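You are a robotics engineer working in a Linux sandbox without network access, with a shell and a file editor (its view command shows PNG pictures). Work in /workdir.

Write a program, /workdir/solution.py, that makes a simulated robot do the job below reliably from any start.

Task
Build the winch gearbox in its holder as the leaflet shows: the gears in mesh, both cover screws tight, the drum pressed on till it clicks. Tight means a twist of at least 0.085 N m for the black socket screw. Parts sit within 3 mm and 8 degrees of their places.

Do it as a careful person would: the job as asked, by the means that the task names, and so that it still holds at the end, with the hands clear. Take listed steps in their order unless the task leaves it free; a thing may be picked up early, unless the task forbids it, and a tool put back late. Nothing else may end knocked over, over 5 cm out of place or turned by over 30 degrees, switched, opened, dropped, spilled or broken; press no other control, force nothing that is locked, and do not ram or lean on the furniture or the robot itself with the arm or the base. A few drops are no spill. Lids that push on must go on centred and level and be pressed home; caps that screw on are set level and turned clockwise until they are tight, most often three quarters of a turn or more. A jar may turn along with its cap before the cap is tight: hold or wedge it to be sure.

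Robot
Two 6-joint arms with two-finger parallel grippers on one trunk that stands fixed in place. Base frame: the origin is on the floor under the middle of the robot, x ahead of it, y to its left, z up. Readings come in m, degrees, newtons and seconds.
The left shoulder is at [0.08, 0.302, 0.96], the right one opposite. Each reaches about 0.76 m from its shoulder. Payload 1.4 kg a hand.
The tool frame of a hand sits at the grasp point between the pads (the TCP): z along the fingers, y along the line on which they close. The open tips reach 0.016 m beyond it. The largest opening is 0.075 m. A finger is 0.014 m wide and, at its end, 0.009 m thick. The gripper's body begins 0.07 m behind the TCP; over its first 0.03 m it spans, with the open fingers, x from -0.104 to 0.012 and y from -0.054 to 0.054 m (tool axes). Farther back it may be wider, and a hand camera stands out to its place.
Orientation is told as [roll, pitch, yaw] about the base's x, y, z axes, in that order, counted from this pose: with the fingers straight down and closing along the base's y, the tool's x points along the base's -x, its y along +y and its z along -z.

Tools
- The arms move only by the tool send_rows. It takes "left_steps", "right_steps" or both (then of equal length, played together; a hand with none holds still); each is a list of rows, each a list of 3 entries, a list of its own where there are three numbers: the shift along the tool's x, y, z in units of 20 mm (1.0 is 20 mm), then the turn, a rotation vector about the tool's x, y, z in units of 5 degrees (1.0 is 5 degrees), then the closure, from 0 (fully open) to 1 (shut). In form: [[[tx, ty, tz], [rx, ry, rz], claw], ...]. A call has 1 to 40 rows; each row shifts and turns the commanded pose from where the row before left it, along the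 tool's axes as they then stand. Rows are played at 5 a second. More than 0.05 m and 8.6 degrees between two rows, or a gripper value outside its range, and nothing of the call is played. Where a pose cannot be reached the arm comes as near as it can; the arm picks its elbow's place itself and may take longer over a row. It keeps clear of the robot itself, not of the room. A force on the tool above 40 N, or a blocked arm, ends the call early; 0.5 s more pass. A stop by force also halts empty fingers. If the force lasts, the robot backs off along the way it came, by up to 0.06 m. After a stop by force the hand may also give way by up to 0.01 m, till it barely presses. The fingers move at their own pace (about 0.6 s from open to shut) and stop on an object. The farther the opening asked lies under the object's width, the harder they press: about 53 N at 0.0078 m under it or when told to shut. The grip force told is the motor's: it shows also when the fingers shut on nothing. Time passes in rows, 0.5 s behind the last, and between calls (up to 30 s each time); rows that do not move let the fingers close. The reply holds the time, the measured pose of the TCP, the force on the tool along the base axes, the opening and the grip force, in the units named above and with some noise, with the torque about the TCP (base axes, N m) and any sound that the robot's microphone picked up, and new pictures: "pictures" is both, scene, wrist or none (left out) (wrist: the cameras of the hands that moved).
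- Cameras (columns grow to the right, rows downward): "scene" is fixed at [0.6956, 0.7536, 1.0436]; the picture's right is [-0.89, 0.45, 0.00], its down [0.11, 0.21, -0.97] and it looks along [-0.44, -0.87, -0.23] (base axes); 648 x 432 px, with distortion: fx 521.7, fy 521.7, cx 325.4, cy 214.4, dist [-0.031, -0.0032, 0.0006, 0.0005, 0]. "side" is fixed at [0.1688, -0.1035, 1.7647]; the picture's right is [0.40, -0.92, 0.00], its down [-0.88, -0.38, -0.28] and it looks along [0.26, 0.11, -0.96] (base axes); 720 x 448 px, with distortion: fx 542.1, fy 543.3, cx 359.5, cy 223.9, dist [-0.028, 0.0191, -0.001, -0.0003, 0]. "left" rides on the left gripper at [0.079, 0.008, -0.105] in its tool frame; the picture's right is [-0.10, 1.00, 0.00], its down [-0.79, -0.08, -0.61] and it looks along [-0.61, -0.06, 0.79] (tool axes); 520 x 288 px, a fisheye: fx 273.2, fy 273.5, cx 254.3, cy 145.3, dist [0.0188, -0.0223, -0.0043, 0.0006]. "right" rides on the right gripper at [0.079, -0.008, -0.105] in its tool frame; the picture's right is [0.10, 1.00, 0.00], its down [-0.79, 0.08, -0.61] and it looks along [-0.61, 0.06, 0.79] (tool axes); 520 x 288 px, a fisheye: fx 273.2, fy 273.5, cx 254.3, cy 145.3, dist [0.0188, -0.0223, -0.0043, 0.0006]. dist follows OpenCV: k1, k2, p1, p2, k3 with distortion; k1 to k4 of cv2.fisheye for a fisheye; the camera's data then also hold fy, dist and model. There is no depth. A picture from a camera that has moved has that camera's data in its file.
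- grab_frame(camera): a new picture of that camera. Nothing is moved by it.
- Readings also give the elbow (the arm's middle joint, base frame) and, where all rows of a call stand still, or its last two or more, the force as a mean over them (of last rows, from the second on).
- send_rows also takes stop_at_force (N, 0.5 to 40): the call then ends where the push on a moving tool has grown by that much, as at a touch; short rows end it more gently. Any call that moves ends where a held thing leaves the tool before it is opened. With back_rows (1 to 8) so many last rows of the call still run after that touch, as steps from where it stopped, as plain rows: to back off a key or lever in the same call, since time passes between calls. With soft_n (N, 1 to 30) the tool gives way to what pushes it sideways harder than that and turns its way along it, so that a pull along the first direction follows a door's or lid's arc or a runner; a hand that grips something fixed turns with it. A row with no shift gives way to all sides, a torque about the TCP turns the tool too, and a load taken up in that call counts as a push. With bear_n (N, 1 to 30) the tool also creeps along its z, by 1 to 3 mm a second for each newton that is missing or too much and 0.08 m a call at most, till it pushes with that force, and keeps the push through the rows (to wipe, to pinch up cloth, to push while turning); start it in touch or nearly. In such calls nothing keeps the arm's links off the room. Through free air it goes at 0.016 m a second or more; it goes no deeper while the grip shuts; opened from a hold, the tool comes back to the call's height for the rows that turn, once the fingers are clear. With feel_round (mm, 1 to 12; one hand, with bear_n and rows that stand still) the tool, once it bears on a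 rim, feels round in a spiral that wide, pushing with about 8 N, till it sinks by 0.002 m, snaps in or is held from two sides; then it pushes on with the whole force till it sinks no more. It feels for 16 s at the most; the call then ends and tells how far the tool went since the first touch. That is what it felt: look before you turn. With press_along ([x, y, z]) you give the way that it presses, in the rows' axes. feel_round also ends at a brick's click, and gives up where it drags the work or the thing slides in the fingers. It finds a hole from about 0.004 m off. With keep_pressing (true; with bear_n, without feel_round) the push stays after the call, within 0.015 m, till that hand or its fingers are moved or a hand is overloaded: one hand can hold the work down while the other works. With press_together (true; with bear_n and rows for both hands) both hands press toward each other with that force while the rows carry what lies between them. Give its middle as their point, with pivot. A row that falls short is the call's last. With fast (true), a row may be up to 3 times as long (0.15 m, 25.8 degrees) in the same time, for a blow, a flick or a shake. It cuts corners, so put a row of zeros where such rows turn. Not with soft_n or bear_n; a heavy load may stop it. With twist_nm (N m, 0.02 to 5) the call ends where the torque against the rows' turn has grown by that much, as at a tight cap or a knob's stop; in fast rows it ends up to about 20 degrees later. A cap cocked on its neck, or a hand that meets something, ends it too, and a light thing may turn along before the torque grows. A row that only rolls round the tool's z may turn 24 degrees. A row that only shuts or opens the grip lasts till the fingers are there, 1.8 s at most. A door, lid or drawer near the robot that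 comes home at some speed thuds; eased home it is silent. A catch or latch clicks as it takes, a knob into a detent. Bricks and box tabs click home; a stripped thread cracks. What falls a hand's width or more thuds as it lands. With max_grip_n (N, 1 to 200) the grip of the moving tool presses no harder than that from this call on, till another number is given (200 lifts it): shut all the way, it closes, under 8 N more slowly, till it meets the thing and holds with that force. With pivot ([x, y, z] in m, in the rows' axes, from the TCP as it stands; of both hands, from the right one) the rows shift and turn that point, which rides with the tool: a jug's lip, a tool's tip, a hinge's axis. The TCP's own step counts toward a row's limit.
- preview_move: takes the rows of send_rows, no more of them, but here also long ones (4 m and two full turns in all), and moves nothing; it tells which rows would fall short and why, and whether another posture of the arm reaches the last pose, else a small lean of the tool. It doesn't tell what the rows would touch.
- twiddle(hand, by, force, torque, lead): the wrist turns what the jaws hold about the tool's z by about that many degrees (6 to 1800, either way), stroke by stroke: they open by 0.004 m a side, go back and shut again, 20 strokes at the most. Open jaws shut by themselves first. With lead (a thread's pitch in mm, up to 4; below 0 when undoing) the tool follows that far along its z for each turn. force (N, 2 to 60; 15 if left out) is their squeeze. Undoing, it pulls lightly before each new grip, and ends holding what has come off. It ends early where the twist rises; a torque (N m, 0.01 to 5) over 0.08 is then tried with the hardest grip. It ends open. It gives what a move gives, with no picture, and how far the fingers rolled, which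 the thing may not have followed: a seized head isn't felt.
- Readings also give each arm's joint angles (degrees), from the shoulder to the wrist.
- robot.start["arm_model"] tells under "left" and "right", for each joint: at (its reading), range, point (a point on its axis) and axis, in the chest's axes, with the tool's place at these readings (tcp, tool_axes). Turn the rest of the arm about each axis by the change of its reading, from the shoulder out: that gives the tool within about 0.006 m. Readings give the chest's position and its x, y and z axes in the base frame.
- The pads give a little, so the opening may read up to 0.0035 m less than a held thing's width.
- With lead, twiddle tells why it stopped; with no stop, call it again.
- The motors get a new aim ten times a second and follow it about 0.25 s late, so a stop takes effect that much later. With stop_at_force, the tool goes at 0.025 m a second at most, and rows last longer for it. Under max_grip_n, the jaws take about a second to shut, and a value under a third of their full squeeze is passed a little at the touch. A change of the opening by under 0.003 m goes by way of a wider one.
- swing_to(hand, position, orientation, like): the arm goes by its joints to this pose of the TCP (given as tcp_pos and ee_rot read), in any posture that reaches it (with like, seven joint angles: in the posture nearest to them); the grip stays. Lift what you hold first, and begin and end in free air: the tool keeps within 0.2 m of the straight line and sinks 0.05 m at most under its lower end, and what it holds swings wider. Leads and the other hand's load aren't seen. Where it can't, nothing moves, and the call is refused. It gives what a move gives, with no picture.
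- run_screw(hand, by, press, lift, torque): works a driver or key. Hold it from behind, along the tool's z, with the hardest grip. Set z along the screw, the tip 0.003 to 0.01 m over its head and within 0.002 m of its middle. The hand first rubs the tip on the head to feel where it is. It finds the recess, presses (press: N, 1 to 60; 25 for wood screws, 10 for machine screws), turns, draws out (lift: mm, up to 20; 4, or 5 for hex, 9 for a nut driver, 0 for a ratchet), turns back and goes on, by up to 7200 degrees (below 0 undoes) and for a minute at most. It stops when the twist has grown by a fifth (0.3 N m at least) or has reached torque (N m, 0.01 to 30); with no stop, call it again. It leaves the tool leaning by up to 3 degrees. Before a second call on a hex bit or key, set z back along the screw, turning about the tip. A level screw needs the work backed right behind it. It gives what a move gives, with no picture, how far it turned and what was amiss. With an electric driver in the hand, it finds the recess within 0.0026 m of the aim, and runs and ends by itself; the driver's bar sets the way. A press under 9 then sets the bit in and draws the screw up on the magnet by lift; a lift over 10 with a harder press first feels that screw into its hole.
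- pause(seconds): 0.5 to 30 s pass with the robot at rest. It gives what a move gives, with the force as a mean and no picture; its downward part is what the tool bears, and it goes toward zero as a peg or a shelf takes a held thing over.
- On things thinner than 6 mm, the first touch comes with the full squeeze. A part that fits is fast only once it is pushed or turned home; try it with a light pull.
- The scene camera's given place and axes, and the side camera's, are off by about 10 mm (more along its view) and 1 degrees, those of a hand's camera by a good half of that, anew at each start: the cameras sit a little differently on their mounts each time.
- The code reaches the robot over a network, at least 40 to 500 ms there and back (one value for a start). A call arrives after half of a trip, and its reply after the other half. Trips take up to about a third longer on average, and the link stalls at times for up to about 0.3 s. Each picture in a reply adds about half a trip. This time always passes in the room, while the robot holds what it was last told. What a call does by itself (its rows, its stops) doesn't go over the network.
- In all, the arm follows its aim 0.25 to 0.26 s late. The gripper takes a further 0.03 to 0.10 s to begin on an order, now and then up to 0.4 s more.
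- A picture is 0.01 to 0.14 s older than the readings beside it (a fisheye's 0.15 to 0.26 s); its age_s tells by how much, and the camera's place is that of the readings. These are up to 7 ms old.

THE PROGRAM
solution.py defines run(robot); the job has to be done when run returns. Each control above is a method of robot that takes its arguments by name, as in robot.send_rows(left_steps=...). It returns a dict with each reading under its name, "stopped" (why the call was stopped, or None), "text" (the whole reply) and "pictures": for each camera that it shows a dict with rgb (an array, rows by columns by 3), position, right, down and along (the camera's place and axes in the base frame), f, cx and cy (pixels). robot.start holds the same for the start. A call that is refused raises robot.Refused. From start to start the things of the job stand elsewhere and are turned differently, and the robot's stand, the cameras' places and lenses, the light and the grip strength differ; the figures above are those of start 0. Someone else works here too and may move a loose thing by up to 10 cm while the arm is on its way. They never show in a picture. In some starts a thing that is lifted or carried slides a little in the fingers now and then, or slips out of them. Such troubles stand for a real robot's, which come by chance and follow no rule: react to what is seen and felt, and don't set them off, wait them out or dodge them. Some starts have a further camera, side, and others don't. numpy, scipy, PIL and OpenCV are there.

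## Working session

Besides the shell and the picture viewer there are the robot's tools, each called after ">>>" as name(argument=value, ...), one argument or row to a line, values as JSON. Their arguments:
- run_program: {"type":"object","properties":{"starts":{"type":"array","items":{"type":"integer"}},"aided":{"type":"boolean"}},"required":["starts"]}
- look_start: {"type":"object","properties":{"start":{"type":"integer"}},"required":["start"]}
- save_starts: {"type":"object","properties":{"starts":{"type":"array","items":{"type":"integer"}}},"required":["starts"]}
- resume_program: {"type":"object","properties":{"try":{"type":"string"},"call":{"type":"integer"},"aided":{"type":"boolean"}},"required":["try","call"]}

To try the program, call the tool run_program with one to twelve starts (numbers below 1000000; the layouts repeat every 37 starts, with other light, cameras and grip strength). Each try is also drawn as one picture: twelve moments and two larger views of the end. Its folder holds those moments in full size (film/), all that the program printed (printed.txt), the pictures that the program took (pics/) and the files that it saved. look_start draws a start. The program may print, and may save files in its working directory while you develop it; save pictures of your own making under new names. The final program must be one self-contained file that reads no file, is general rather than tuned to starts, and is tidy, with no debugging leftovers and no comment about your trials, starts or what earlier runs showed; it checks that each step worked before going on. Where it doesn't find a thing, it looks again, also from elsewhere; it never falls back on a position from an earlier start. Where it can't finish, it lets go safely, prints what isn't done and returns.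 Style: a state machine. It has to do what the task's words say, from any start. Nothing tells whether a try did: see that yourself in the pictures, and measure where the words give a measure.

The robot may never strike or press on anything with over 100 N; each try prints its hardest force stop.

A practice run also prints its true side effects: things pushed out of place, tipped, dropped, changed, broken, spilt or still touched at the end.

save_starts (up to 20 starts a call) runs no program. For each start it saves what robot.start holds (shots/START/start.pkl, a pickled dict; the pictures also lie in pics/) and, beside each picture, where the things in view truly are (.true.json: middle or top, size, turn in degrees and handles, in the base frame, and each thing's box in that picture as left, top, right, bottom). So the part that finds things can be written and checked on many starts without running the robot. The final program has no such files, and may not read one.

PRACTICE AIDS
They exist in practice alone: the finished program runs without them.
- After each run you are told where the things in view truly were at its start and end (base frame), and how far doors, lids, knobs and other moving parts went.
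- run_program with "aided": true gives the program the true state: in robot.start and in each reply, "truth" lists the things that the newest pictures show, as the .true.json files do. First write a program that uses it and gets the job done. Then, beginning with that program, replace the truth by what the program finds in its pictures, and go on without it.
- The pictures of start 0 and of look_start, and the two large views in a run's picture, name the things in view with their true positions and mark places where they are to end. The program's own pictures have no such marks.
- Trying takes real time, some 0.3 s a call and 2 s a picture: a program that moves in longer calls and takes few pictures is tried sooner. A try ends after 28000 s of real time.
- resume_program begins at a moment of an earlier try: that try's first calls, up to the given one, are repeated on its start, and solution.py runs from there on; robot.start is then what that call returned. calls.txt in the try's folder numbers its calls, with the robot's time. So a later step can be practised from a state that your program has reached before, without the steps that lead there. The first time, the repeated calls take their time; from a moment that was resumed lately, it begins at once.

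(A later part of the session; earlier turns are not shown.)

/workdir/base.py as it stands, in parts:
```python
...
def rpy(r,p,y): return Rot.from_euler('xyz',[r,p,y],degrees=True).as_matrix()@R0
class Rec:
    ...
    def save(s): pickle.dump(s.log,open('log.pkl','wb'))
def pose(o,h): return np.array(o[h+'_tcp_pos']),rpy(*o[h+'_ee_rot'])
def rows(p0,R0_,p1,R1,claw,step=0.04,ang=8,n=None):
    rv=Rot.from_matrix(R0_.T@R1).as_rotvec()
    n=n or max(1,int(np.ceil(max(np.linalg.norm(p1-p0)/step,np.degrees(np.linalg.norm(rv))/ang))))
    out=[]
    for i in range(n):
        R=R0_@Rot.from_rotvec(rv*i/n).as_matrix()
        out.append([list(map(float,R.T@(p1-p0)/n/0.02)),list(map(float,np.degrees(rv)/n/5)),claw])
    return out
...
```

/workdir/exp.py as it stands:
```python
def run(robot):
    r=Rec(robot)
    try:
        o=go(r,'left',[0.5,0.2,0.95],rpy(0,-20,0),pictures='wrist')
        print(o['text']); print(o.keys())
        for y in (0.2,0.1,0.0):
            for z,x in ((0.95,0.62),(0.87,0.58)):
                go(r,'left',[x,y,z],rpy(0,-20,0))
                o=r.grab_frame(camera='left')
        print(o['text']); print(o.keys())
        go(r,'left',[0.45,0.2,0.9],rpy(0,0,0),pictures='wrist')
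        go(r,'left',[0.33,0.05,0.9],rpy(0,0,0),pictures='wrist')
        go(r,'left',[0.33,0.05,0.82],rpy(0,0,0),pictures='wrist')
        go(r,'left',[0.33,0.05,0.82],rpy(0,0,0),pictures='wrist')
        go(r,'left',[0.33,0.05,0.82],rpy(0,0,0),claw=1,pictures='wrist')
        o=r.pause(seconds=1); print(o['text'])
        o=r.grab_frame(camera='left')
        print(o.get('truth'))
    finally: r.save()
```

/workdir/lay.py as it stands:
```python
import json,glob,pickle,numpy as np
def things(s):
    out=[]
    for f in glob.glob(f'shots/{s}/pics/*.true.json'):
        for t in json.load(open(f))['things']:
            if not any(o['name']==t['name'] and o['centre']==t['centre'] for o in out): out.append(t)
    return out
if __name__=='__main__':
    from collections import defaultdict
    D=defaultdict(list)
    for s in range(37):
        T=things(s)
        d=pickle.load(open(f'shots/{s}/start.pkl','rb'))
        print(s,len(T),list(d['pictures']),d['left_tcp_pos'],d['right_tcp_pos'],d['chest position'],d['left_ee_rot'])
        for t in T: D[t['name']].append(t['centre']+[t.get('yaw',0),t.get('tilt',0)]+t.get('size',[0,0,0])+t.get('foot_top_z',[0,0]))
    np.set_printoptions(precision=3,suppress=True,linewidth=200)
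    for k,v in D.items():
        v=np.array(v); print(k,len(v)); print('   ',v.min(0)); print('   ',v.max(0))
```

View /workdir/v/a.png

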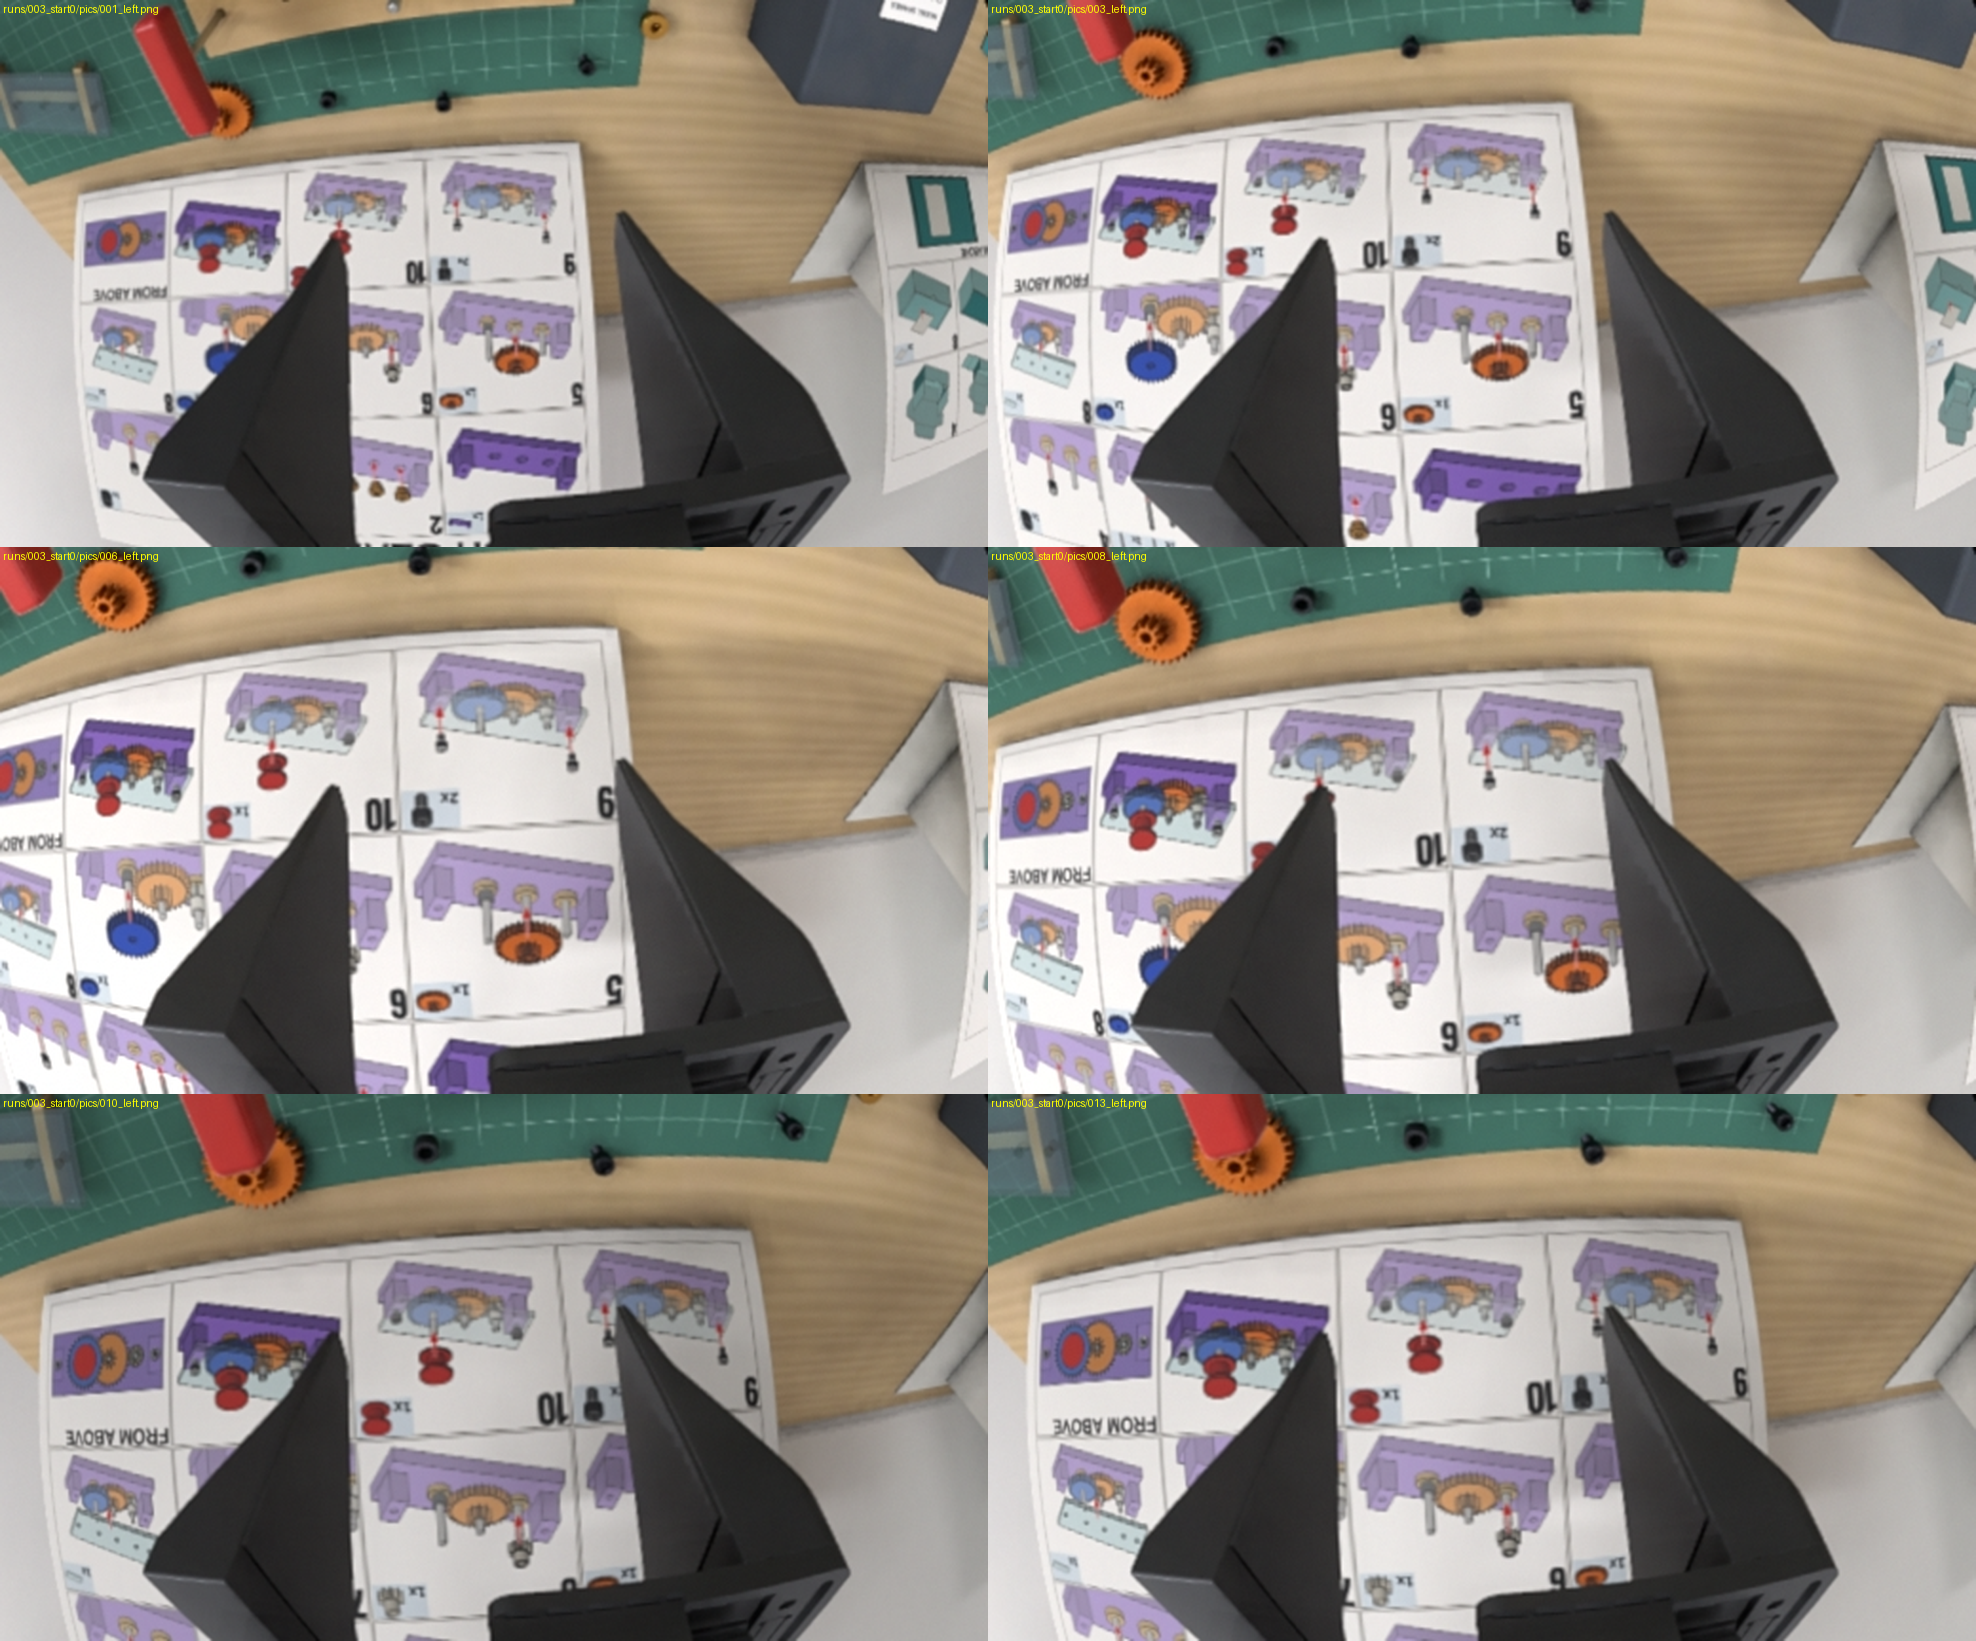

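View /workdir/v/b.png

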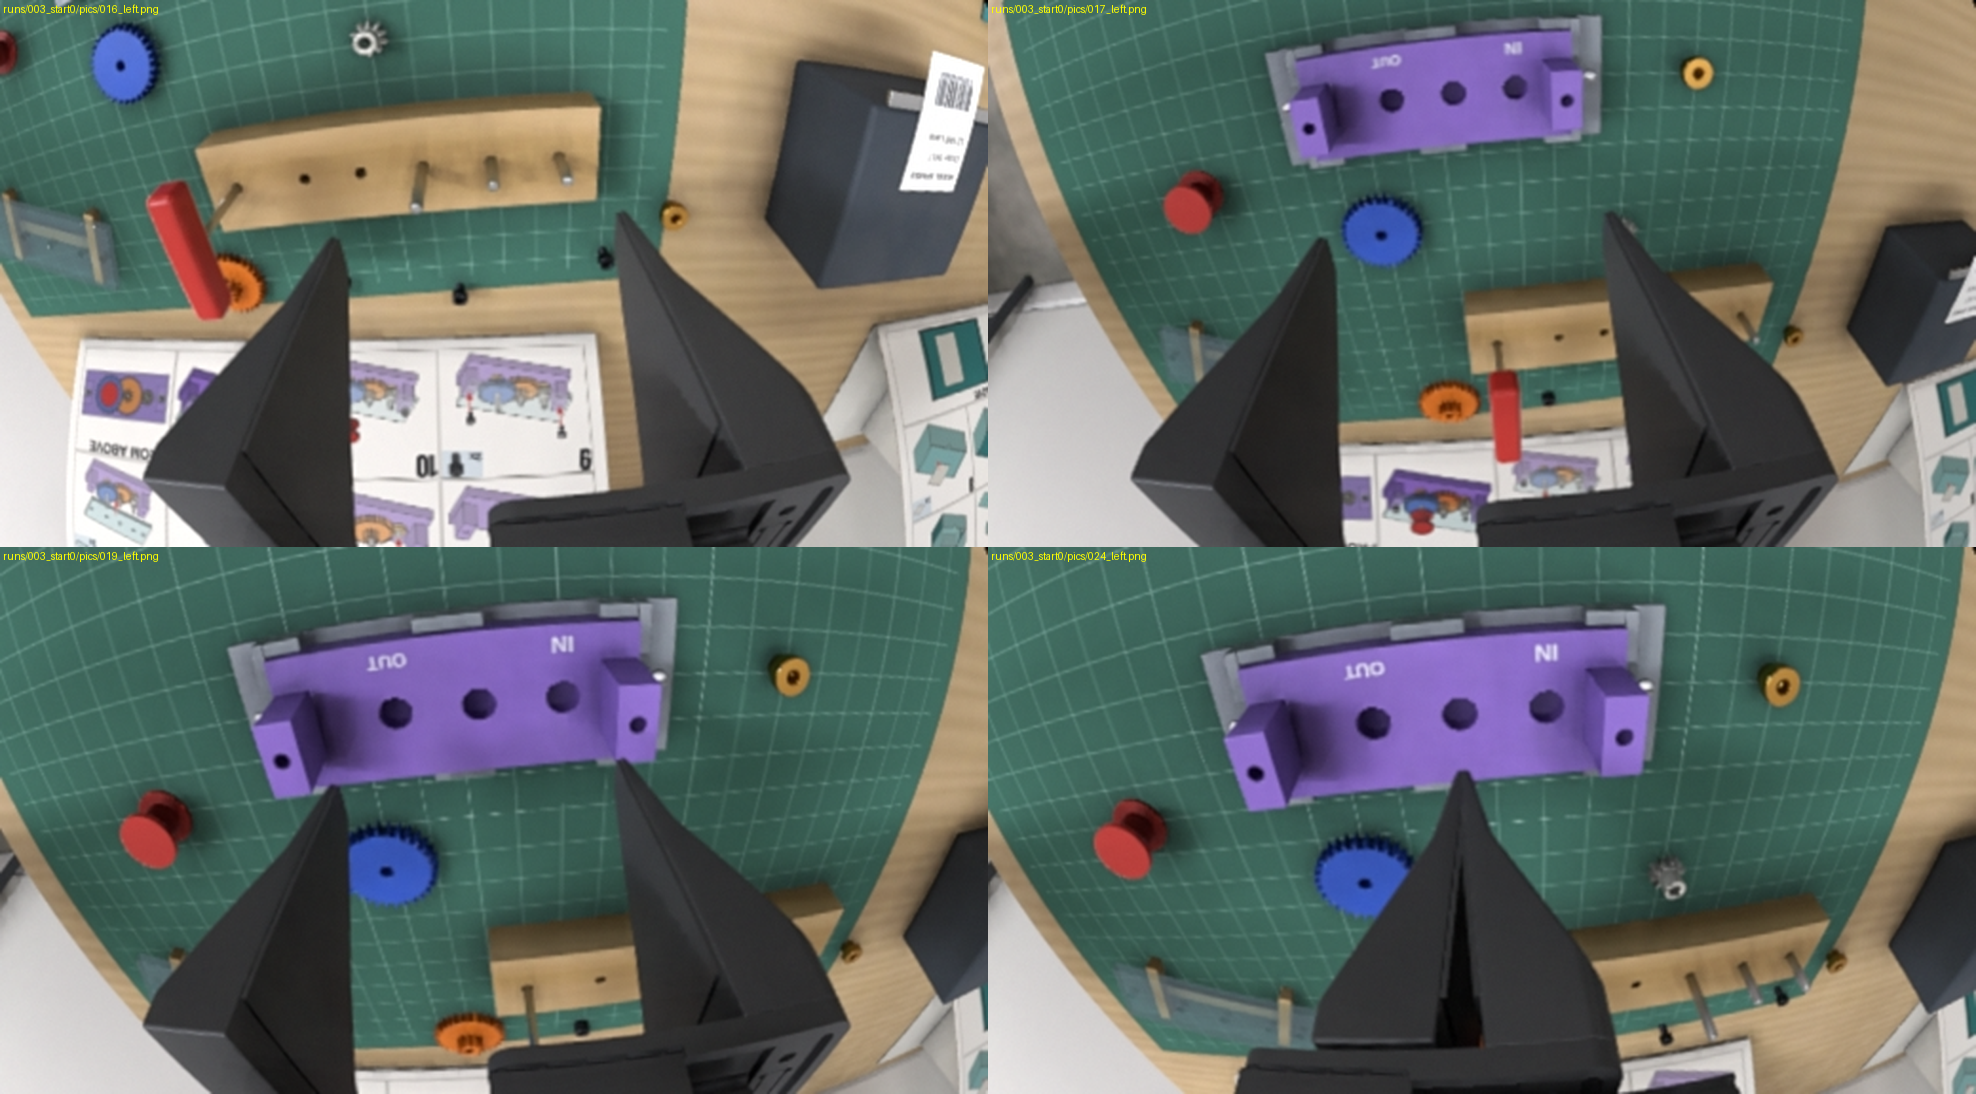

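```bash
cd /workdir
cat > k1.py <<'E'
from lay import *
np.set_printoptions(precision=4,suppress=True,linewidth=200)
for s in (0,1,2):
  d=pickle.load(open(f'shots/{s}/start.pkl','rb'))
  for h in ('left','right'):
    m=d['arm_model'][h]
    from scipy.spatial.transform import Rotation as Rot
    P=np.array(m['point']);A=np.array(m['axis']);tcp=np.array(m['tcp']);T=np.array(m['tool_axes']).T
    for j in range(6,-1,-1):
        if j==2: continue
        R=Rot.from_rotvec(A[j]*np.radians(-m['at'][j])).as_matrix()
        for k in range(j+1,7): P[k]=P[j]+R@(P[k]-P[j]);A[k]=R@A[k]
        tcp=P[j]+R@(tcp-P[j]);T=R@T
    if s==0: print(P,A,T,sep='\n')
    print(tcp)
    c=d['pictures'][h]
    from base import rpy
    R=rpy(*d[h+'_ee_rot']); print('cam',R.T@(c['position']-d[h+'_tcp_pos']),R.T@c['along'],R.T@c['right'],c['f'],c['cx'],c['cy'],c['rgb'].shape,c['dist'])
for s in range(37):
    out=[]
    for t in things(s):
        if 'label' in t['name'] or 'teal' in t['name'] or 'rest' in t['name']: continue
        c=t['centre']; r=[np.hypot(c[0]-.06,c[1]-y) for y in (.3,-.3)]
        if min(r)>0.57 or 'case' in t['name']: out.append('%s %.3f'%(t['name'].split()[-1],min(r))+('/%.3f'%max(r) if 'case' in t['name'] else ''))
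    print(s,out)
E
python3 k1.py
```

```text
[[ 0.06    0.3    -0.0409]
 [ 0.08    0.3     0.    ]
 [ 0.08    0.3     0.    ]
 [ 0.08    0.3     0.264 ]
 [ 0.02    0.3     0.509 ]
 [-0.0195  0.3     0.5829]
 [ 0.0199  0.2647  0.5829]]
[[ 0.      0.     -1.    ]
 [ 0.0001  1.      0.    ]
 [ 0.      0.      0.    ]
 [ 0.0001  1.     -0.    ]
 [ 0.0001  1.      0.    ]
 [-1.      0.0001  0.    ]
 [ 0.0001  1.      0.0001]]
[[ 1.      0.0001 -0.0001]
 [-0.0001  0.     -1.    ]
 [-0.0001  1.     -0.0001]]
[0.0639 0.1337 0.5829]
cam [ 0.0791  0.0089 -0.105 ] [-0.6096 -0.0597  0.7905] [-0.0963  0.9953  0.0009] 273.2 254.3 145.3 (288, 520, 3) [ 0.0188 -0.0223 -0.0043  0.0006]
[[ 0.06   -0.3    -0.0409]
 [ 0.08   -0.2999 -0.    ]
 [ 0.08   -0.2999 -0.    ]
 [ 0.08   -0.2999  0.264 ]
 [ 0.02   -0.2999  0.509 ]
 [-0.0194 -0.3001  0.583 ]
 [ 0.0201 -0.2648  0.5829]]
[[ 0.      0.      1.    ]
 [-0.      0.9999  0.    ]
 [ 0.      0.      0.    ]
 [-0.      0.9999  0.    ]
 [-0.      0.9999 -0.    ]
 [ 0.9999  0.     -0.0001]
 [-0.      1.      0.    ]]
[[ 1.     -0.0001 -0.    ]
 [-0.     -0.      1.    ]
 [-0.0002 -1.      0.    ]]
[ 0.0641 -0.1338  0.5829]
cam [ 0.0791 -0.0073 -0.1049] [-0.6101  0.0598  0.79  ] [0.0977 0.9952 0.    ] 273.2 254.3 145.3 (288, 520, 3) [ 0.0188 -0.0223 -0.0043  0.0006]
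[0.0639 0.1337 0.5832]
cam [ 0.0783  0.0074 -0.1051] [-0.609  -0.0584  0.7911] [-0.0969  0.9953 -0.001 ] 273.2 254.3 145.3 (288, 520, 3) [ 0.0188 -0.0223 -0.0043  0.0006]
[ 0.064  -0.1337  0.5829]
cam [ 0.0789 -0.008  -0.1048] [-0.6101  0.0609  0.79  ] [ 0.098   0.9952 -0.001 ] 273.2 254.3 145.3 (288, 520, 3) [ 0.0188 -0.0223 -0.0043  0.0006]
[0.0641 0.1336 0.5829]
cam [ 0.0799  0.0068 -0.1049] [-0.6084 -0.0585  0.7915] [-0.0971  0.9953 -0.0011] 273.2 254.3 145.3 (288, 520, 3) [ 0.0188 -0.0223 -0.0043  0.0006]
[ 0.0641 -0.1338  0.5829]
cam [ 0.0793 -0.0081 -0.1048] [-0.6092  0.0604  0.7907] [ 0.0978  0.9953 -0.0006] 273.2 254.3 145.3 (288, 520, 3) [ 0.0188 -0.0223 -0.0043  0.0006]
0 ['gear 0.575']
1 ['case 0.439/0.439']
2 ['case 0.368/0.442']
3 ['bush 0.572', 'cover 0.577', 'case 0.406/0.474']
4 ['bush 0.632', 'cover 0.589']
5 ['pinion 0.625', 'screw 0.615']
6 ['case 0.336/0.483']
7 []
8 ['case 0.333/0.413']
9 ['bush 0.574']
10 ['drum 0.575', 'case 0.368/0.442']
11 ['drum 0.600', 'case 0.406/0.474']
12 ['screw 0.581']
13 ['gear 0.583', 'case 0.404/0.404']
14 ['case 0.406/0.474']
15 ['bush 0.625', 'screw 0.630', 'case 0.406/0.474']
16 ['bush 0.582', 'screw 0.596', 'case 0.406/0.474']
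17 ['shaft 0.585', 'gear 0.601', 'drum 0.684', 'case 0.421/0.545']
18 ['shaft 0.601', 'shaft 0.612', 'bush 0.690', 'shaft 0.623', 'cover 0.639', 'case 0.489/0.547']
19 ['case 0.439/0.439']
20 ['spacer 0.578']
21 ['bush 0.629', 'bush 0.571', 'case 0.439/0.439']
22 ['cover 0.583', 'case 0.447/0.509']
23 ['screw 0.593', 'case 0.439/0.439']
24 ['screw 0.583', 'case 0.368/0.442']
25 ['shaft 0.620', 'shaft 0.625', 'shaft 0.632', 'pinion 0.596', 'cover 0.607', 'screw 0.576', 'case 0.465/0.580']
26 ['pinion 0.607', 'case 0.439/0.439']
27 ['pinion 0.611']
28 []
29 ['case 0.404/0.404']
30 ['bush 0.599', 'gear 0.582', 'case 0.439/0.439']
31 ['screw 0.626']
32 ['spacer 0.588', 'case 0.368/0.442']
33 ['case 0.439/0.439', 'key 0.580']
34 ['case 0.333/0.413']
35 []
36 ['bush 0.577', 'spacer 0.604', 'case 0.406/0.474']
```

```bash
cd /workdir; cat > exp.py <<'E'
def toolR(h,p,tilt,dyaw=0):
    by=0.3 if h=='left' else -0.3
    yaw=np.degrees(np.arctan2(p[1]-by,p[0]-0.06))+dyaw
    return rpy(0,-tilt,yaw)
def run(robot):
    r=Rec(robot)
    rng=np.random.default_rng(int(abs(robot.start['left_tcp_pos'][1])*1e4))
    T={}
    for t in robot.start['truth']: T.setdefault(t['name'],[]).append(t['centre'])
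    c=np.array(T.get('purple gearbox case',[[0.33,0.05,0.763]])[0])
    try:
        for h,sg in (('right',-1),('left',1)):
            cmd=pose(r.last,h)
            def mv(p,R,pic='none'):
                nonlocal cmd
                rw=rows(cmd[0],cmd[1],np.array(p),R,0)
                rw+=[[[0,0,0],[0,0,0],0]]
                o=r.send_rows(**{h+'_steps':rw},pictures=pic); cmd=(np.array(p),R); o['cmd']=cmd
                print(h,np.round(p,4),np.round((np.array(o[h+'_tcp_pos'])-p)*1000,1),np.round(np.degrees(Rot.from_matrix(pose(o,h)[1]@R.T).as_rotvec()),1),o[h+'_wrist_force'],o['stopped'],'reach' in o['text'])
            if h=='right':
                o=r.send_rows(left_steps=rows(*pose(r.last,'left'),np.array([0.25,0.48,0.98]),rpy(0,0,0),0),pictures='none')
            mv([0.3,sg*0.15,0.93],rpy(0,0,0),'wrist')
            for k in range(16):
                while True:
                    p=np.array([c[0]+rng.uniform(-0.06,0.12),c[1]+sg*rng.uniform(-0.06,0.14),rng.uniform(0.87,0.93)])
                    tilt=rng.uniform(-15,25)
                    rad=np.hypot(p[0]-0.06,p[1]-sg*0.3)
                    rw=rad-0.24*np.sin(np.radians(tilt))+0.044-0.02
                    if np.hypot(rw,p[2]+0.24-0.96)<0.49 and rw>0.2: break
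                mv(p,toolR(h,p,tilt,rng.uniform(-10,50)*sg),'wrist')
            mv([0.25,sg*0.48,0.98],rpy(0,0,0))
    finally: r.save()
E
cat base.py exp.py > solution.py
```

```text
(no output)
```

>>> run_program(
  starts=[1,2,3],
  aided=true,
)

```text
start 1: the program ran to its end; ended at 76 s after 37 calls; force stops 0; side effects: none; picture: runs/004_start1/film.png
truly, at the start (base frame, m): bronze bush middle [0.287, -0.135, 0.747], turned -57.0 degrees; short steel shaft middle [0.54, 0.189, 0.769], turned -90.0 degrees; bronze bush middle [0.381, 0.19, 0.747], turned 170.0 degrees; short steel shaft middle [0.54, 0.155, 0.769], turned -90.0 degrees; bronze bush middle [0.574, -0.118, 0.747], turned 43.0 degrees; long steel shaft middle [0.54, 0.121, 0.777], turned -90.0 degrees; black spacer middle [0.304, 0.257, 0.744], turned 159.0 degrees; orange double gear middle [0.297, 0.024, 0.749], turned 142.0 degrees; white pinion middle [0.354, 0.15, 0.749], turned 91.0 degrees; blue output gear middle [0.31, -0.262, 0.744], turned -60.0 degrees; clear gearbox cover middle [0.474, -0.16, 0.753], turned -124.0 degrees; black socket screw middle [0.579, 0.088, 0.748], turned -12.0 degrees; black socket screw middle [0.266, -0.09, 0.748], turned 55.0 degrees; red winch drum middle [0.468, 0.006, 0.751], turned 171.0 degrees; cover rest middle [0.476, -0.158, 0.745], turned -124.0 degrees; purple gearbox case middle [0.38, 0.0, 0.763], turned -90.0 degrees
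truly, at the end (base frame, m): bronze bush middle [0.287, -0.135, 0.747], turned -57.0 degrees; short steel shaft middle [0.54, 0.189, 0.769], turned -90.0 degrees; bronze bush middle [0.381, 0.19, 0.747], turned 170.0 degrees; short steel shaft middle [0.54, 0.155, 0.769], turned -90.0 degrees; bronze bush middle [0.574, -0.118, 0.747], turned 43.0 degrees; long steel shaft middle [0.54, 0.121, 0.777], turned -90.0 degrees; black spacer middle [0.304, 0.257, 0.744], turned 159.0 degrees; orange double gear middle [0.297, 0.024, 0.749], turned 142.0 degrees; white pinion middle [0.354, 0.15, 0.749], turned 91.0 degrees; blue output gear middle [0.31, -0.262, 0.744], turned -60.0 degrees; clear gearbox cover middle [0.474, -0.16, 0.753], turned -124.0 degrees; black socket screw middle [0.579, 0.088, 0.748], turned -12.0 degrees; black socket screw middle [0.266, -0.09, 0.748], turned 55.0 degrees; red winch drum middle [0.468, 0.006, 0.751], turned 171.0 degrees; teal mailer right inner wall middle [0.388, 0.534, 0.741], turned to -0.0 degrees (shut 90.0, open 0.0); address label middle [0.496, 0.39, 0.815], turned -90.0 degrees
truly, parts that move: teal mailer right front ear turns from 90 (shut) to 0 (open) degrees: -0 at the start, -0 to -0 on the way, -0 at the end; teal mailer right inner wall turns from 90 (shut) to 0 (open) degrees: -0 at the start, -0 to -0 on the way, -0 at the end
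.3] [0.4, -0.3, -1.1] None False
right [ 0.3423 -0.1233  0.8723] [ 0.6 -0.6 -0.5] [ 0.1 -0.4 -0.1] [-0.3, 0.4, 0.7] None False
right [ 0.4003 -0.0607  0.8777] [-1.  -0.6 -1.9] [0.1 0.3 0.3] [1.1, 0.1, -0.2] None False
right [ 0.3551 -0.0201  0.9123] [-0.1 -0.6 -0.3] [ 0.1 -0.   0.4] [3.4, 3.8, 1.0] None False
right [ 0.4726 -0.0241  0.874 ] [ 0.1 -0.3  0.9] [ 0.  -0.1 -0.1] [-5.4, -3.2, 0.0] None False
right [ 0.3778 -0.0866  0.8701] [ 0.3 -0.3  1.3] [ 0.1 -0.3 -0.4] [-0.1, 0.3, 1.2] None False
right [ 0.4329 -0.1029  0.9247] [-0.   0.5 -0.6] [0.2 0.  0.3] [-3.8, -2.3, -1.7] None False
right [0.4278 0.0114 0.8852] [-2.   0.  -1.3] [-0.   0.2  0.3] [4.1, 3.6, 0.9] None False
right [ 0.3437 -0.0088  0.8799] [-0.1 -1.  -1.1] [-0.2 -0.  -0.4] [3.9, 2.8, 0.1] None False
right [ 0.25 -0.48  0.98] [1.  0.7 1.2] [ 0.3 -0.3 -0.1] [-2.6, 2.1, -0.9] None False
left [0.3  0.15 0.93] [-1.  -2.7  0.3] [-0.4  0.3 -0.4] [-2.7, 1.0, -0.3] None False
left [ 0.3395 -0.0158  0.8796] [-0.5 -0.3 -0.6] [-0.  -0.5  0.2] [-3.9, 5.2, -1.0] None False
left [0.4391 0.0673 0.9245] [ 0.  -1.6  1.6] [-0.3 -0.3 -0.2] [-3.4, 2.3, -1.1] None False
left [ 0.3881 -0.0397  0.9158] [-3.3 -0.8  1.8] [-0.  -0.2 -0.3] [-3.9, 3.8, -0.5] None False
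left [ 0.397  -0.0577  0.8936] [-1.2  0.2  1.5] [-0.1  0.2 -0.4] [-2.5, 4.0, -1.5] None False
left [0.3812 0.0508 0.9026] [ 0.7  0.6 -1.6] [-0.2 -0.5  0.2] [1.3, -1.4, -0.5] None False
left [0.4757 0.0151 0.8934] [ 0.  -0.7  0.5] [-0.6 -0.2 -0.5] [-5.5, 4.0, -0.4] None False
left [0.3612 0.0392 0.8891] [ 1.1 -1.  -2.8] [ 0.3 -0.1  0.2] [2.3, -2.4, -0.6] None False
left [ 0.4721 -0.0219  0.9167] [-1.9 -3.6  2.5] [-0.3 -0.2 -0.7] [-4.1, 5.0, -1.4] None False
left [0.3741 0.1031 0.8788] [ 0.2 -1.3 -0.6] [ 0.3 -0.2  0.1] [3.6, -1.4, 0.9] None False
left [ 0.3638 -0.0508  0.9273] [-0.4 -2.2  1.3] [-0.6  0.1  0.2] [-4.4, 5.1, -1.4] None False
left [0.327  0.0368 0.8968] [ 1.  -2.2 -0.2] [-0.1 -0.6 -0. ] [1.1, -0.5, 1.6] None False
left [0.3642 0.1157 0.8887] [ 0.7  0.2 -0.7] [-0.1 -0.2 -0.2] [2.4, -2.1, -0.1] None False
left [0.4794 0.117  0.8899] [ 1.  -1.8  0.5] [-0.5 -0.6 -0.5] [-5.9, 3.1, -0.4] None False
left [0.3272 0.0835 0.8794] [ 0.3  1.7 -1.8] [-0.1 -0.2  0.2] [2.4, -2.2, 0.5] None False
left [0.3713 0.0542 0.9041] [ 0.8 -0.7  0.4] [-0.2 -0.4 -0.3] [-3.4, 3.2, -0.7] None False
left [0.3885 0.0339 0.8888] [ 1.5 -1.4  0.8] [-0.5 -0.3  0.1] [2.5, -1.7, 1.3] None False
left [0.25 0.48 0.98] [ 0.6  0.4 -2.4] [ 0.6 -0.3 -0.1] [-2.3, -1.6, -1.3] None False

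start 2: the program ran to its end; ended at 75 s after 37 calls; force stops 0; side effects: none; picture: runs/004_start2/film.png
truly, at the start (base frame, m): bronze bush middle [0.338, 0.13, 0.747], turned -169.0 degrees; short steel shaft middle [0.509, 0.165, 0.769], turned -92.0 degrees; bronze bush middle [0.467, 0.236, 0.747], turned -67.0 degrees; short steel shaft middle [0.508, 0.131, 0.769], turned -92.0 degrees; bronze bush middle [0.222, 0.121, 0.747], turned 121.0 degrees; long steel shaft middle [0.507, 0.097, 0.777], turned -92.0 degrees; black spacer middle [0.336, 0.177, 0.744], turned 119.0 degrees; orange double gear middle [0.251, -0.262, 0.749], turned 27.0 degrees; white pinion middle [0.286, 0.139, 0.749], turned -178.0 degrees; blue output gear middle [0.249, -0.152, 0.744], turned 162.0 degrees; clear gearbox cover middle [0.408, -0.228, 0.753], turned -83.0 degrees; black socket screw middle [0.221, -0.075, 0.748], turned -142.0 degrees; black socket screw middle [0.333, 0.096, 0.748], turned 176.0 degrees; red winch drum middle [0.534, -0.214, 0.751], turned 121.0 degrees; purple gearbox case middle [0.33, -0.05, 0.763], turned -90.0 degrees; address label middle [0.446, 0.34, 0.815], turned -90.0 degrees
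truly, at the end (base frame, m): bronze bush middle [0.338, 0.13, 0.747], turned -169.0 degrees; short steel shaft middle [0.509, 0.165, 0.769], turned -92.0 degrees; bronze bush middle [0.467, 0.236, 0.747], turned -67.0 degrees; short steel shaft middle [0.508, 0.131, 0.769], turned -92.0 degrees; bronze bush middle [0.222, 0.121, 0.747], turned 121.0 degrees; long steel shaft middle [0.507, 0.097, 0.777], turned -92.0 degrees; black spacer middle [0.336, 0.177, 0.744], turned 119.0 degrees; orange double gear middle [0.251, -0.262, 0.749], turned 27.0 degrees; white pinion middle [0.286, 0.139, 0.749], turned -178.0 degrees; blue output gear middle [0.249, -0.152, 0.744], turned 162.0 degrees; clear gearbox cover middle [0.408, -0.228, 0.753], turned -83.0 degrees; black socket screw middle [0.221, -0.075, 0.748], turned -142.0 degrees; black socket screw middle [0.333, 0.096, 0.748], turned 176.0 degrees; red winch drum middle [0.534, -0.214, 0.751], turned 121.0 degrees; teal mailer right front ear middle [0.262, 0.549, 0.741], turned to -0.0 degrees (shut 90.0, open 0.0); teal mailer right inner wall middle [0.338, 0.484, 0.741], turned to -0.0 degrees (shut 90.0, open 0.0)
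truly, parts that move: teal mailer right front ear turns from 90 (shut) to 0 (open) degrees: -0 at the start, -0 to -0 on the way, -0 at the end; teal mailer right inner wall turns from 90 (shut) to 0 (open) degrees: -0 at the start, -0 to -0 on the way, -0 at the end
7, 1.7, -1.0] None False
right [ 0.3137 -0.169   0.9167] [-0.9  0.9 -0.3] [-0.2 -0.3  0.3] [0.6, 0.2, 0.8] None False
right [ 0.3324 -0.1007  0.9003] [-0.3  0.7  0.9] [ 0.1  0.1 -0.3] [-2.6, -1.2, -0.1] None False
right [ 0.3053 -0.0471  0.8977] [ 0.5  1.  -1.1] [ 0.1 -0.2 -0.5] [-3.8, -4.1, -0.6] None False
right [ 0.3301 -0.1706  0.8997] [ 0.  -1.6  1.1] [-0.1  0.3  0.4] [3.3, 1.5, -0.1] None False
right [ 0.35   -0.0279  0.8926] [0.2 2.  2.2] [ 0.   0.1 -0.5] [-3.2, -2.9, -0.5] None False
right [ 0.3665 -0.1017  0.8924] [-1.  -0.1 -0.1] [0.  0.3 0.3] [4.1, 2.2, -0.8] None False
right [ 0.2772 -0.0367  0.8734] [ 0.7 -0.6  2. ] [ 0.  -0.4 -0.4] [-2.6, -3.2, -0.5] None False
right [ 0.3429 -0.1427  0.8926] [0.8 0.1 0.5] [-0.2 -0.6 -0.1] [-4.0, -1.7, 0.3] None False
right [ 0.25 -0.48  0.98] [-0.1  0.2  0.2] [-0.7 -0.4 -0.4] [-1.9, 1.5, -1.7] None False
left [0.3  0.15 0.93] [-3.6 -3.1  2.7] [-0.7  0.2 -0.3] [-2.6, 1.4, -0.6] None False
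left [ 0.3031 -0.0841  0.9017] [-2.  -1.7  1.4] [-0.7  0.2  0.1] [-4.6, 6.2, -1.1] None False
left [0.4313 0.0243 0.9113] [-1.6 -1.7  2.4] [-0.6 -0.5 -0.2] [-1.3, 0.5, -0.6] None False
left [ 0.3856 -0.077   0.914 ] [-5.9 -0.7  0.7] [-0.2  0.5  0.1] [3.6, -5.0, 1.6] None False
left [ 0.3948 -0.0199  0.9163] [-3.5 -1.8  2.4] [-0.5 -0.1 -0.3] [2.0, -2.4, 1.8] None False
left [0.3154 0.0311 0.9044] [-3.7 -0.2  1. ] [ 0.  -0.1  0.1] [4.0, -3.7, 0.7] None False
left [ 0.2732 -0.0836  0.8822] [-4.7 -2.3  0.7] [0.1 0.8 0.1] [1.6, -4.3, 0.5] None False
left [ 0.3476 -0.0361  0.8856] [-2.4 -3.   3.4] [-0.7 -0.2 -0.3] [-2.4, 1.5, -0.2] None False
left [0.3185 0.0371 0.9292] [-1.3 -2.2  1.5] [-0.2  0.1 -0.4] [3.7, -2.9, 0.4] None False
left [0.3857 0.0313 0.8823] [-2.4 -1.4  1.7] [-0.  -0.   0.4] [-3.8, 2.0, -1.2] None False
left [ 0.443  -0.0106  0.9275] [-2.6 -1.6  2.2] [-0.4  0.1 -0.4] [-3.7, 3.8, -1.7] None False
left [0.3077 0.0837 0.9211] [-5.  -0.8  1.1] [-0.   0.2 -0.3] [2.3, -1.8, -0.2] None False
left [0.3324 0.07   0.8864] [-2.6 -0.5  1.8] [-0.1 -0.3  0.4] [-3.5, 2.3, -0.3] None False
left [0.4399 0.0029 0.9292] [-2.3 -0.2  2.5] [-0.   0.3  0.2] [-4.4, 2.6, -0.5] None False
left [0.3036 0.0413 0.9065] [-2.2 -2.   1.5] [-0.8  0.2 -0.2] [1.7, -0.7, 0.7] None False
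left [0.377  0.0573 0.8775] [-3.6 -1.1  0.2] [-0.1  0.4 -0.3] [1.5, -0.3, -1.3] None False
left [0.3289 0.0426 0.9211] [-4.2 -1.8  0.4] [-0.1  0.6 -0.3] [1.8, -1.5, 0.9] None False
left [0.25 0.48 0.98] [-2.2 -1.6 -0.2] [-0.1 -0.5  0.1] [-2.2, -1.4, -2.3] None False

start 3: the program ran to its end; ended at 65 s after 37 calls; force stops 0; side effects: none; picture: runs/004_start3/film.png
truly, at the start (base frame, m): bronze bush middle [0.621, 0.189, 0.747], turned 147.0 degrees; short steel shaft middle [0.54, 0.239, 0.769], turned -90.0 degrees; bronze bush middle [0.472, 0.026, 0.747], turned -40.0 degrees; short steel shaft middle [0.54, 0.205, 0.769], turned -90.0 degrees; bronze bush middle [0.477, 0.103, 0.747], turned -156.0 degrees; long steel shaft middle [0.54, 0.171, 0.777], turned -90.0 degrees; black spacer middle [0.492, -0.043, 0.744], turned -86.0 degrees; orange double gear middle [0.378, -0.096, 0.749], turned -164.0 degrees; white pinion middle [0.404, 0.217, 0.749], turned -56.0 degrees; blue output gear middle [0.306, 0.148, 0.744], turned 173.0 degrees; clear gearbox cover middle [0.592, -0.076, 0.753], turned -109.0 degrees; black socket screw middle [0.394, 0.164, 0.748], turned 27.0 degrees; black socket screw middle [0.435, 0.124, 0.748], turned -94.0 degrees; red winch drum middle [0.466, -0.154, 0.751], turned -89.0 degrees; purple gearbox case middle [0.38, 0.05, 0.763], turned -90.0 degrees; address label middle [0.496, 0.44, 0.815], turned -90.0 degrees
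truly, at the end (base frame, m): bronze bush middle [0.621, 0.189, 0.747], turned 147.0 degrees; short steel shaft middle [0.54, 0.239, 0.769], turned -90.0 degrees; bronze bush middle [0.472, 0.026, 0.747], turned -40.0 degrees; short steel shaft middle [0.54, 0.205, 0.769], turned -90.0 degrees; bronze bush middle [0.477, 0.103, 0.747], turned -156.0 degrees; long steel shaft middle [0.54, 0.171, 0.777], turned -90.0 degrees; black spacer middle [0.492, -0.043, 0.744], turned -86.0 degrees; orange double gear middle [0.378, -0.096, 0.749], turned -164.0 degrees; white pinion middle [0.404, 0.217, 0.749], turned -56.0 degrees; blue output gear middle [0.306, 0.148, 0.744], turned 173.0 degrees; clear gearbox cover middle [0.592, -0.076, 0.753], turned -109.0 degrees; black socket screw middle [0.394, 0.164, 0.748], turned 27.0 degrees; black socket screw middle [0.435, 0.124, 0.748], turned -94.0 degrees; red winch drum middle [0.466, -0.154, 0.751], turned -89.0 degrees; teal mailer right inner wall middle [0.388, 0.584, 0.741], turned to -0.0 degrees (shut 90.0, open 0.0); address label middle [0.496, 0.44, 0.815], turned -90.0 degrees
truly, parts that move: teal mailer right inner wall turns from 90 (shut) to 0 (open) degrees: -0 at the start, -0 to -0 on the way, -0 at the end; teal mailer right front ear turns from 90 (shut) to 0 (open) degrees: -0 at the start, -0 to -0 on the way, -0 at the end
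-0.4  0.4 -0.4] [-0.5, 0.6, -0.6] None False
right [ 0.3283 -0.0065  0.8772] [ 1.2 -0.3 -0.6] [ 0.1 -0.2  0.4] [-1.5, -1.0, 0.8] None False
right [ 0.4293 -0.0589  0.9214] [-2.9  0.4 -1.1] [-0.   0.5 -0.2] [4.7, 2.5, 1.0] None False
right [0.3427 0.011  0.8994] [ 0.9 -0.4  0.6] [ 0.3 -0.5  0.1] [-2.4, -2.1, -0.3] None False
right [ 0.3809 -0.0102  0.8918] [-0.9 -0.3 -2.3] [-0.3  0.3 -0.4] [4.0, 4.4, -0.5] None False
right [ 0.408  -0.0176  0.9264] [ 1.1 -1.   1.3] [ 0.1 -0.2 -0.5] [-4.0, -2.7, -1.1] None False
right [0.3546 0.0253 0.9167] [ 0.  -1.1  1.5] [0.5 0.  0.3] [-3.0, -3.6, -1.1] None False
right [ 0.4791 -0.0395  0.8936] [ 1.  -2.4  0.5] [-0.  -0.2 -0.5] [-7.1, -5.2, -0.8] None False
right [0.3261 0.0513 0.8704] [-0.8  0.1 -2.5] [0.2 0.3 0.2] [4.5, 5.9, 0.0] None False
right [ 0.25 -0.48  0.98] [ 0.3 -0.3 -0.5] [ 0.1 -0.  -0.2] [3.0, -2.3, 0.4] None False
left [0.3  0.15 0.93] [-4.  -2.   3.6] [-0.6  0.3 -0.2] [-2.3, 1.6, -0.7] None False
left [0.4049 0.1414 0.8823] [-3.7 -3.2  1.7] [-0.5  0.1  0.1] [-4.8, 2.0, -0.6] None False
left [0.4828 0.0839 0.9157] [-1.2 -2.4  0.9] [-0.2 -0.3  0.3] [-4.5, 2.1, -1.1] None False
left [0.332  0.1417 0.9252] [-1.9 -1.1 -0.5] [-0.6 -0.1 -0.5] [3.2, -2.3, -0.8] None False
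left [0.3728 0.0746 0.9199] [-1.4 -0.9  1.5] [-0.3 -0.4 -0.4] [-4.2, 3.2, -1.0] None False
left [0.3426 0.0713 0.8953] [-2.  -2.2  0.7] [-0.8  0.3 -0.1] [2.3, -2.6, -1.1] None False
left [0.3896 0.1514 0.9008] [-0.2 -3.   0.9] [-0.3 -0.4  0.2] [-2.9, 1.0, -0.7] None False
left [0.4042 0.0417 0.9277] [-0.5 -3.5  2.5] [-0.9 -0.2 -0.3] [-4.4, 3.6, -1.1] None False
left [0.4874 0.1734 0.9089] [-1.3 -0.4  2.1] [-0.3 -0.5 -0.2] [-7.6, 1.4, -1.4] None False
left [0.4693 0.0274 0.9052] [-1.3 -0.9  2.9] [-0.4 -0.2  0.3] [-5.3, 3.6, -1.4] None False
left [0.3497 0.1344 0.8894] [-3.5 -1.2  1.2] [-0.5  0.3 -0.7] [4.3, -2.1, -0.3] None False
left [0.4319 0.0964 0.9198] [-3.4 -2.   2.1] [-0.7 -0.3 -0.5] [-3.2, 1.8, -1.7] None False
left [0.4017 0.159  0.8947] [-1.5 -1.7 -0.6] [-0.3 -0.2  0.2] [3.1, -2.1, 0.0] None False
left [ 0.3955 -0.0098  0.875 ] [-1.5 -1.7  2.6] [-0.7 -0.3 -0.4] [-4.8, 4.7, -0.9] None False
left [0.3721 0.132  0.9203] [0.6 0.2 1. ] [-0.  -0.1  0. ] [4.5, -1.9, 0.6] None False
left [0.3331 0.1894 0.892 ] [-2.5 -2.5  1.3] [-0.6  0.5 -0.3] [3.6, -1.4, 0.7] None False
left [0.4041 0.1696 0.881 ] [-1.2 -1.5  1.1] [-0.3 -0.3  0.4] [3.3, -1.7, 0.1] None False
left [0.25 0.48 0.98] [-1.5 -0.1 -0.8] [-0.2 -0.4 -0.1] [-0.4, -0.9, -1.2] None False
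```

```bash
cd /workdir; ls runs
```

```text
003_start0
004_start1
004_start2
004_start3
```

```bash
cd /workdir
cat > vis0.py <<'E'
import numpy as np, cv2, pickle
from scipy.spatial.transform import Rotation as Rot
np.set_printoptions(precision=4,suppress=True,linewidth=200)
class Cam:
    def __init__(s,p):
        s.rgb=p['rgb']; s.f=np.array([p['f'],p.get('fy',p['f'])]); s.c=np.array([p['cx'],p['cy']]); s.k=np.array(p['dist'],float)
        u,_,v=np.linalg.svd(np.array([p['right'],p['down'],p['along']]).T); s.R=u@v; s.p=np.array(p['position'],float)
        s.R0=s.R.copy(); s.p0=s.p.copy()
    def proj(s,X):
        Y=(np.asarray(X)-s.p)@s.R
        r=np.hypot(Y[...,0],Y[...,1])+1e-12; th=np.arctan2(r,Y[...,2]); t2=th*th; k=s.k
        d=th*(1+t2*(k[0]+t2*(k[1]+t2*(k[2]+t2*k[3]))))
        return Y[...,:2]*(d/r)[...,None]*s.f+s.c
    def rayc(s,uv):
        m=(np.asarray(uv,float)-s.c)/s.f; d=np.linalg.norm(m,axis=-1)+1e-12; th=d.copy(); k=s.k
        for _ in range(8):
            t2=th*th; th=d/(1+t2*(k[0]+t2*(k[1]+t2*(k[2]+t2*k[3]))))
        return np.concatenate([m*(np.sin(th)/d)[...,None],np.cos(th)[...,None]],-1)
    def onz(s,uv,z):
        d=s.rayc(uv)@s.R.T
        return s.p+d*((z-s.p[2])/d[...,2])[...,None]
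def rect(c,x0,y0,w,h,res,z,img=None):
    xs=x0+h/2-np.arange(int(h/res))*res; ys=y0+w/2-np.arange(int(w/res))*res
    X=np.stack([*np.meshgrid(xs,ys,indexing='ij'),np.full((len(xs),len(ys)),z)],-1)
    uv=c.proj(X).astype(np.float32)
    return cv2.remap(c.rgb if img is None else img,uv[...,0],uv[...,1],cv2.INTER_CUBIC)
def load(f):
    L=pickle.load(open(f,'rb')); out=[]; last={}
    for n,k,o in L:
        last={**last,**o}
        for h in('left','right'):
            if h in o.get('pictures',{}): out.append((h,o['pictures'][h],last))
    return out
def sv(f,im): cv2.imwrite(f,im[...,::-1] if im.ndim==3 else im)
E
python3 -c "
from vis0 import *
ims=[]
for s,c0,ii in ((1,(.38,0),(5,25)),(2,(.33,-.05),(7,27)),(3,(.38,.05),(9,30))):
  P=load(f'runs/004_start{s}/log.pkl')
  for i in ii:
    c=Cam(P[i][1]); ims.append(np.hstack([rect(c,c0[0]+.04,c0[1],0.44,0.288*.44/.44,0.001*0.44/0.44,0.74)[:288,:440],c.rgb]))
sv('v/a.png',np.vstack([np.hstack(ims[i:i+2]) for i in (0,2,4)]) if ims[0].shape[0]==288 else ims[0])
"

```

```text
(no output)
```

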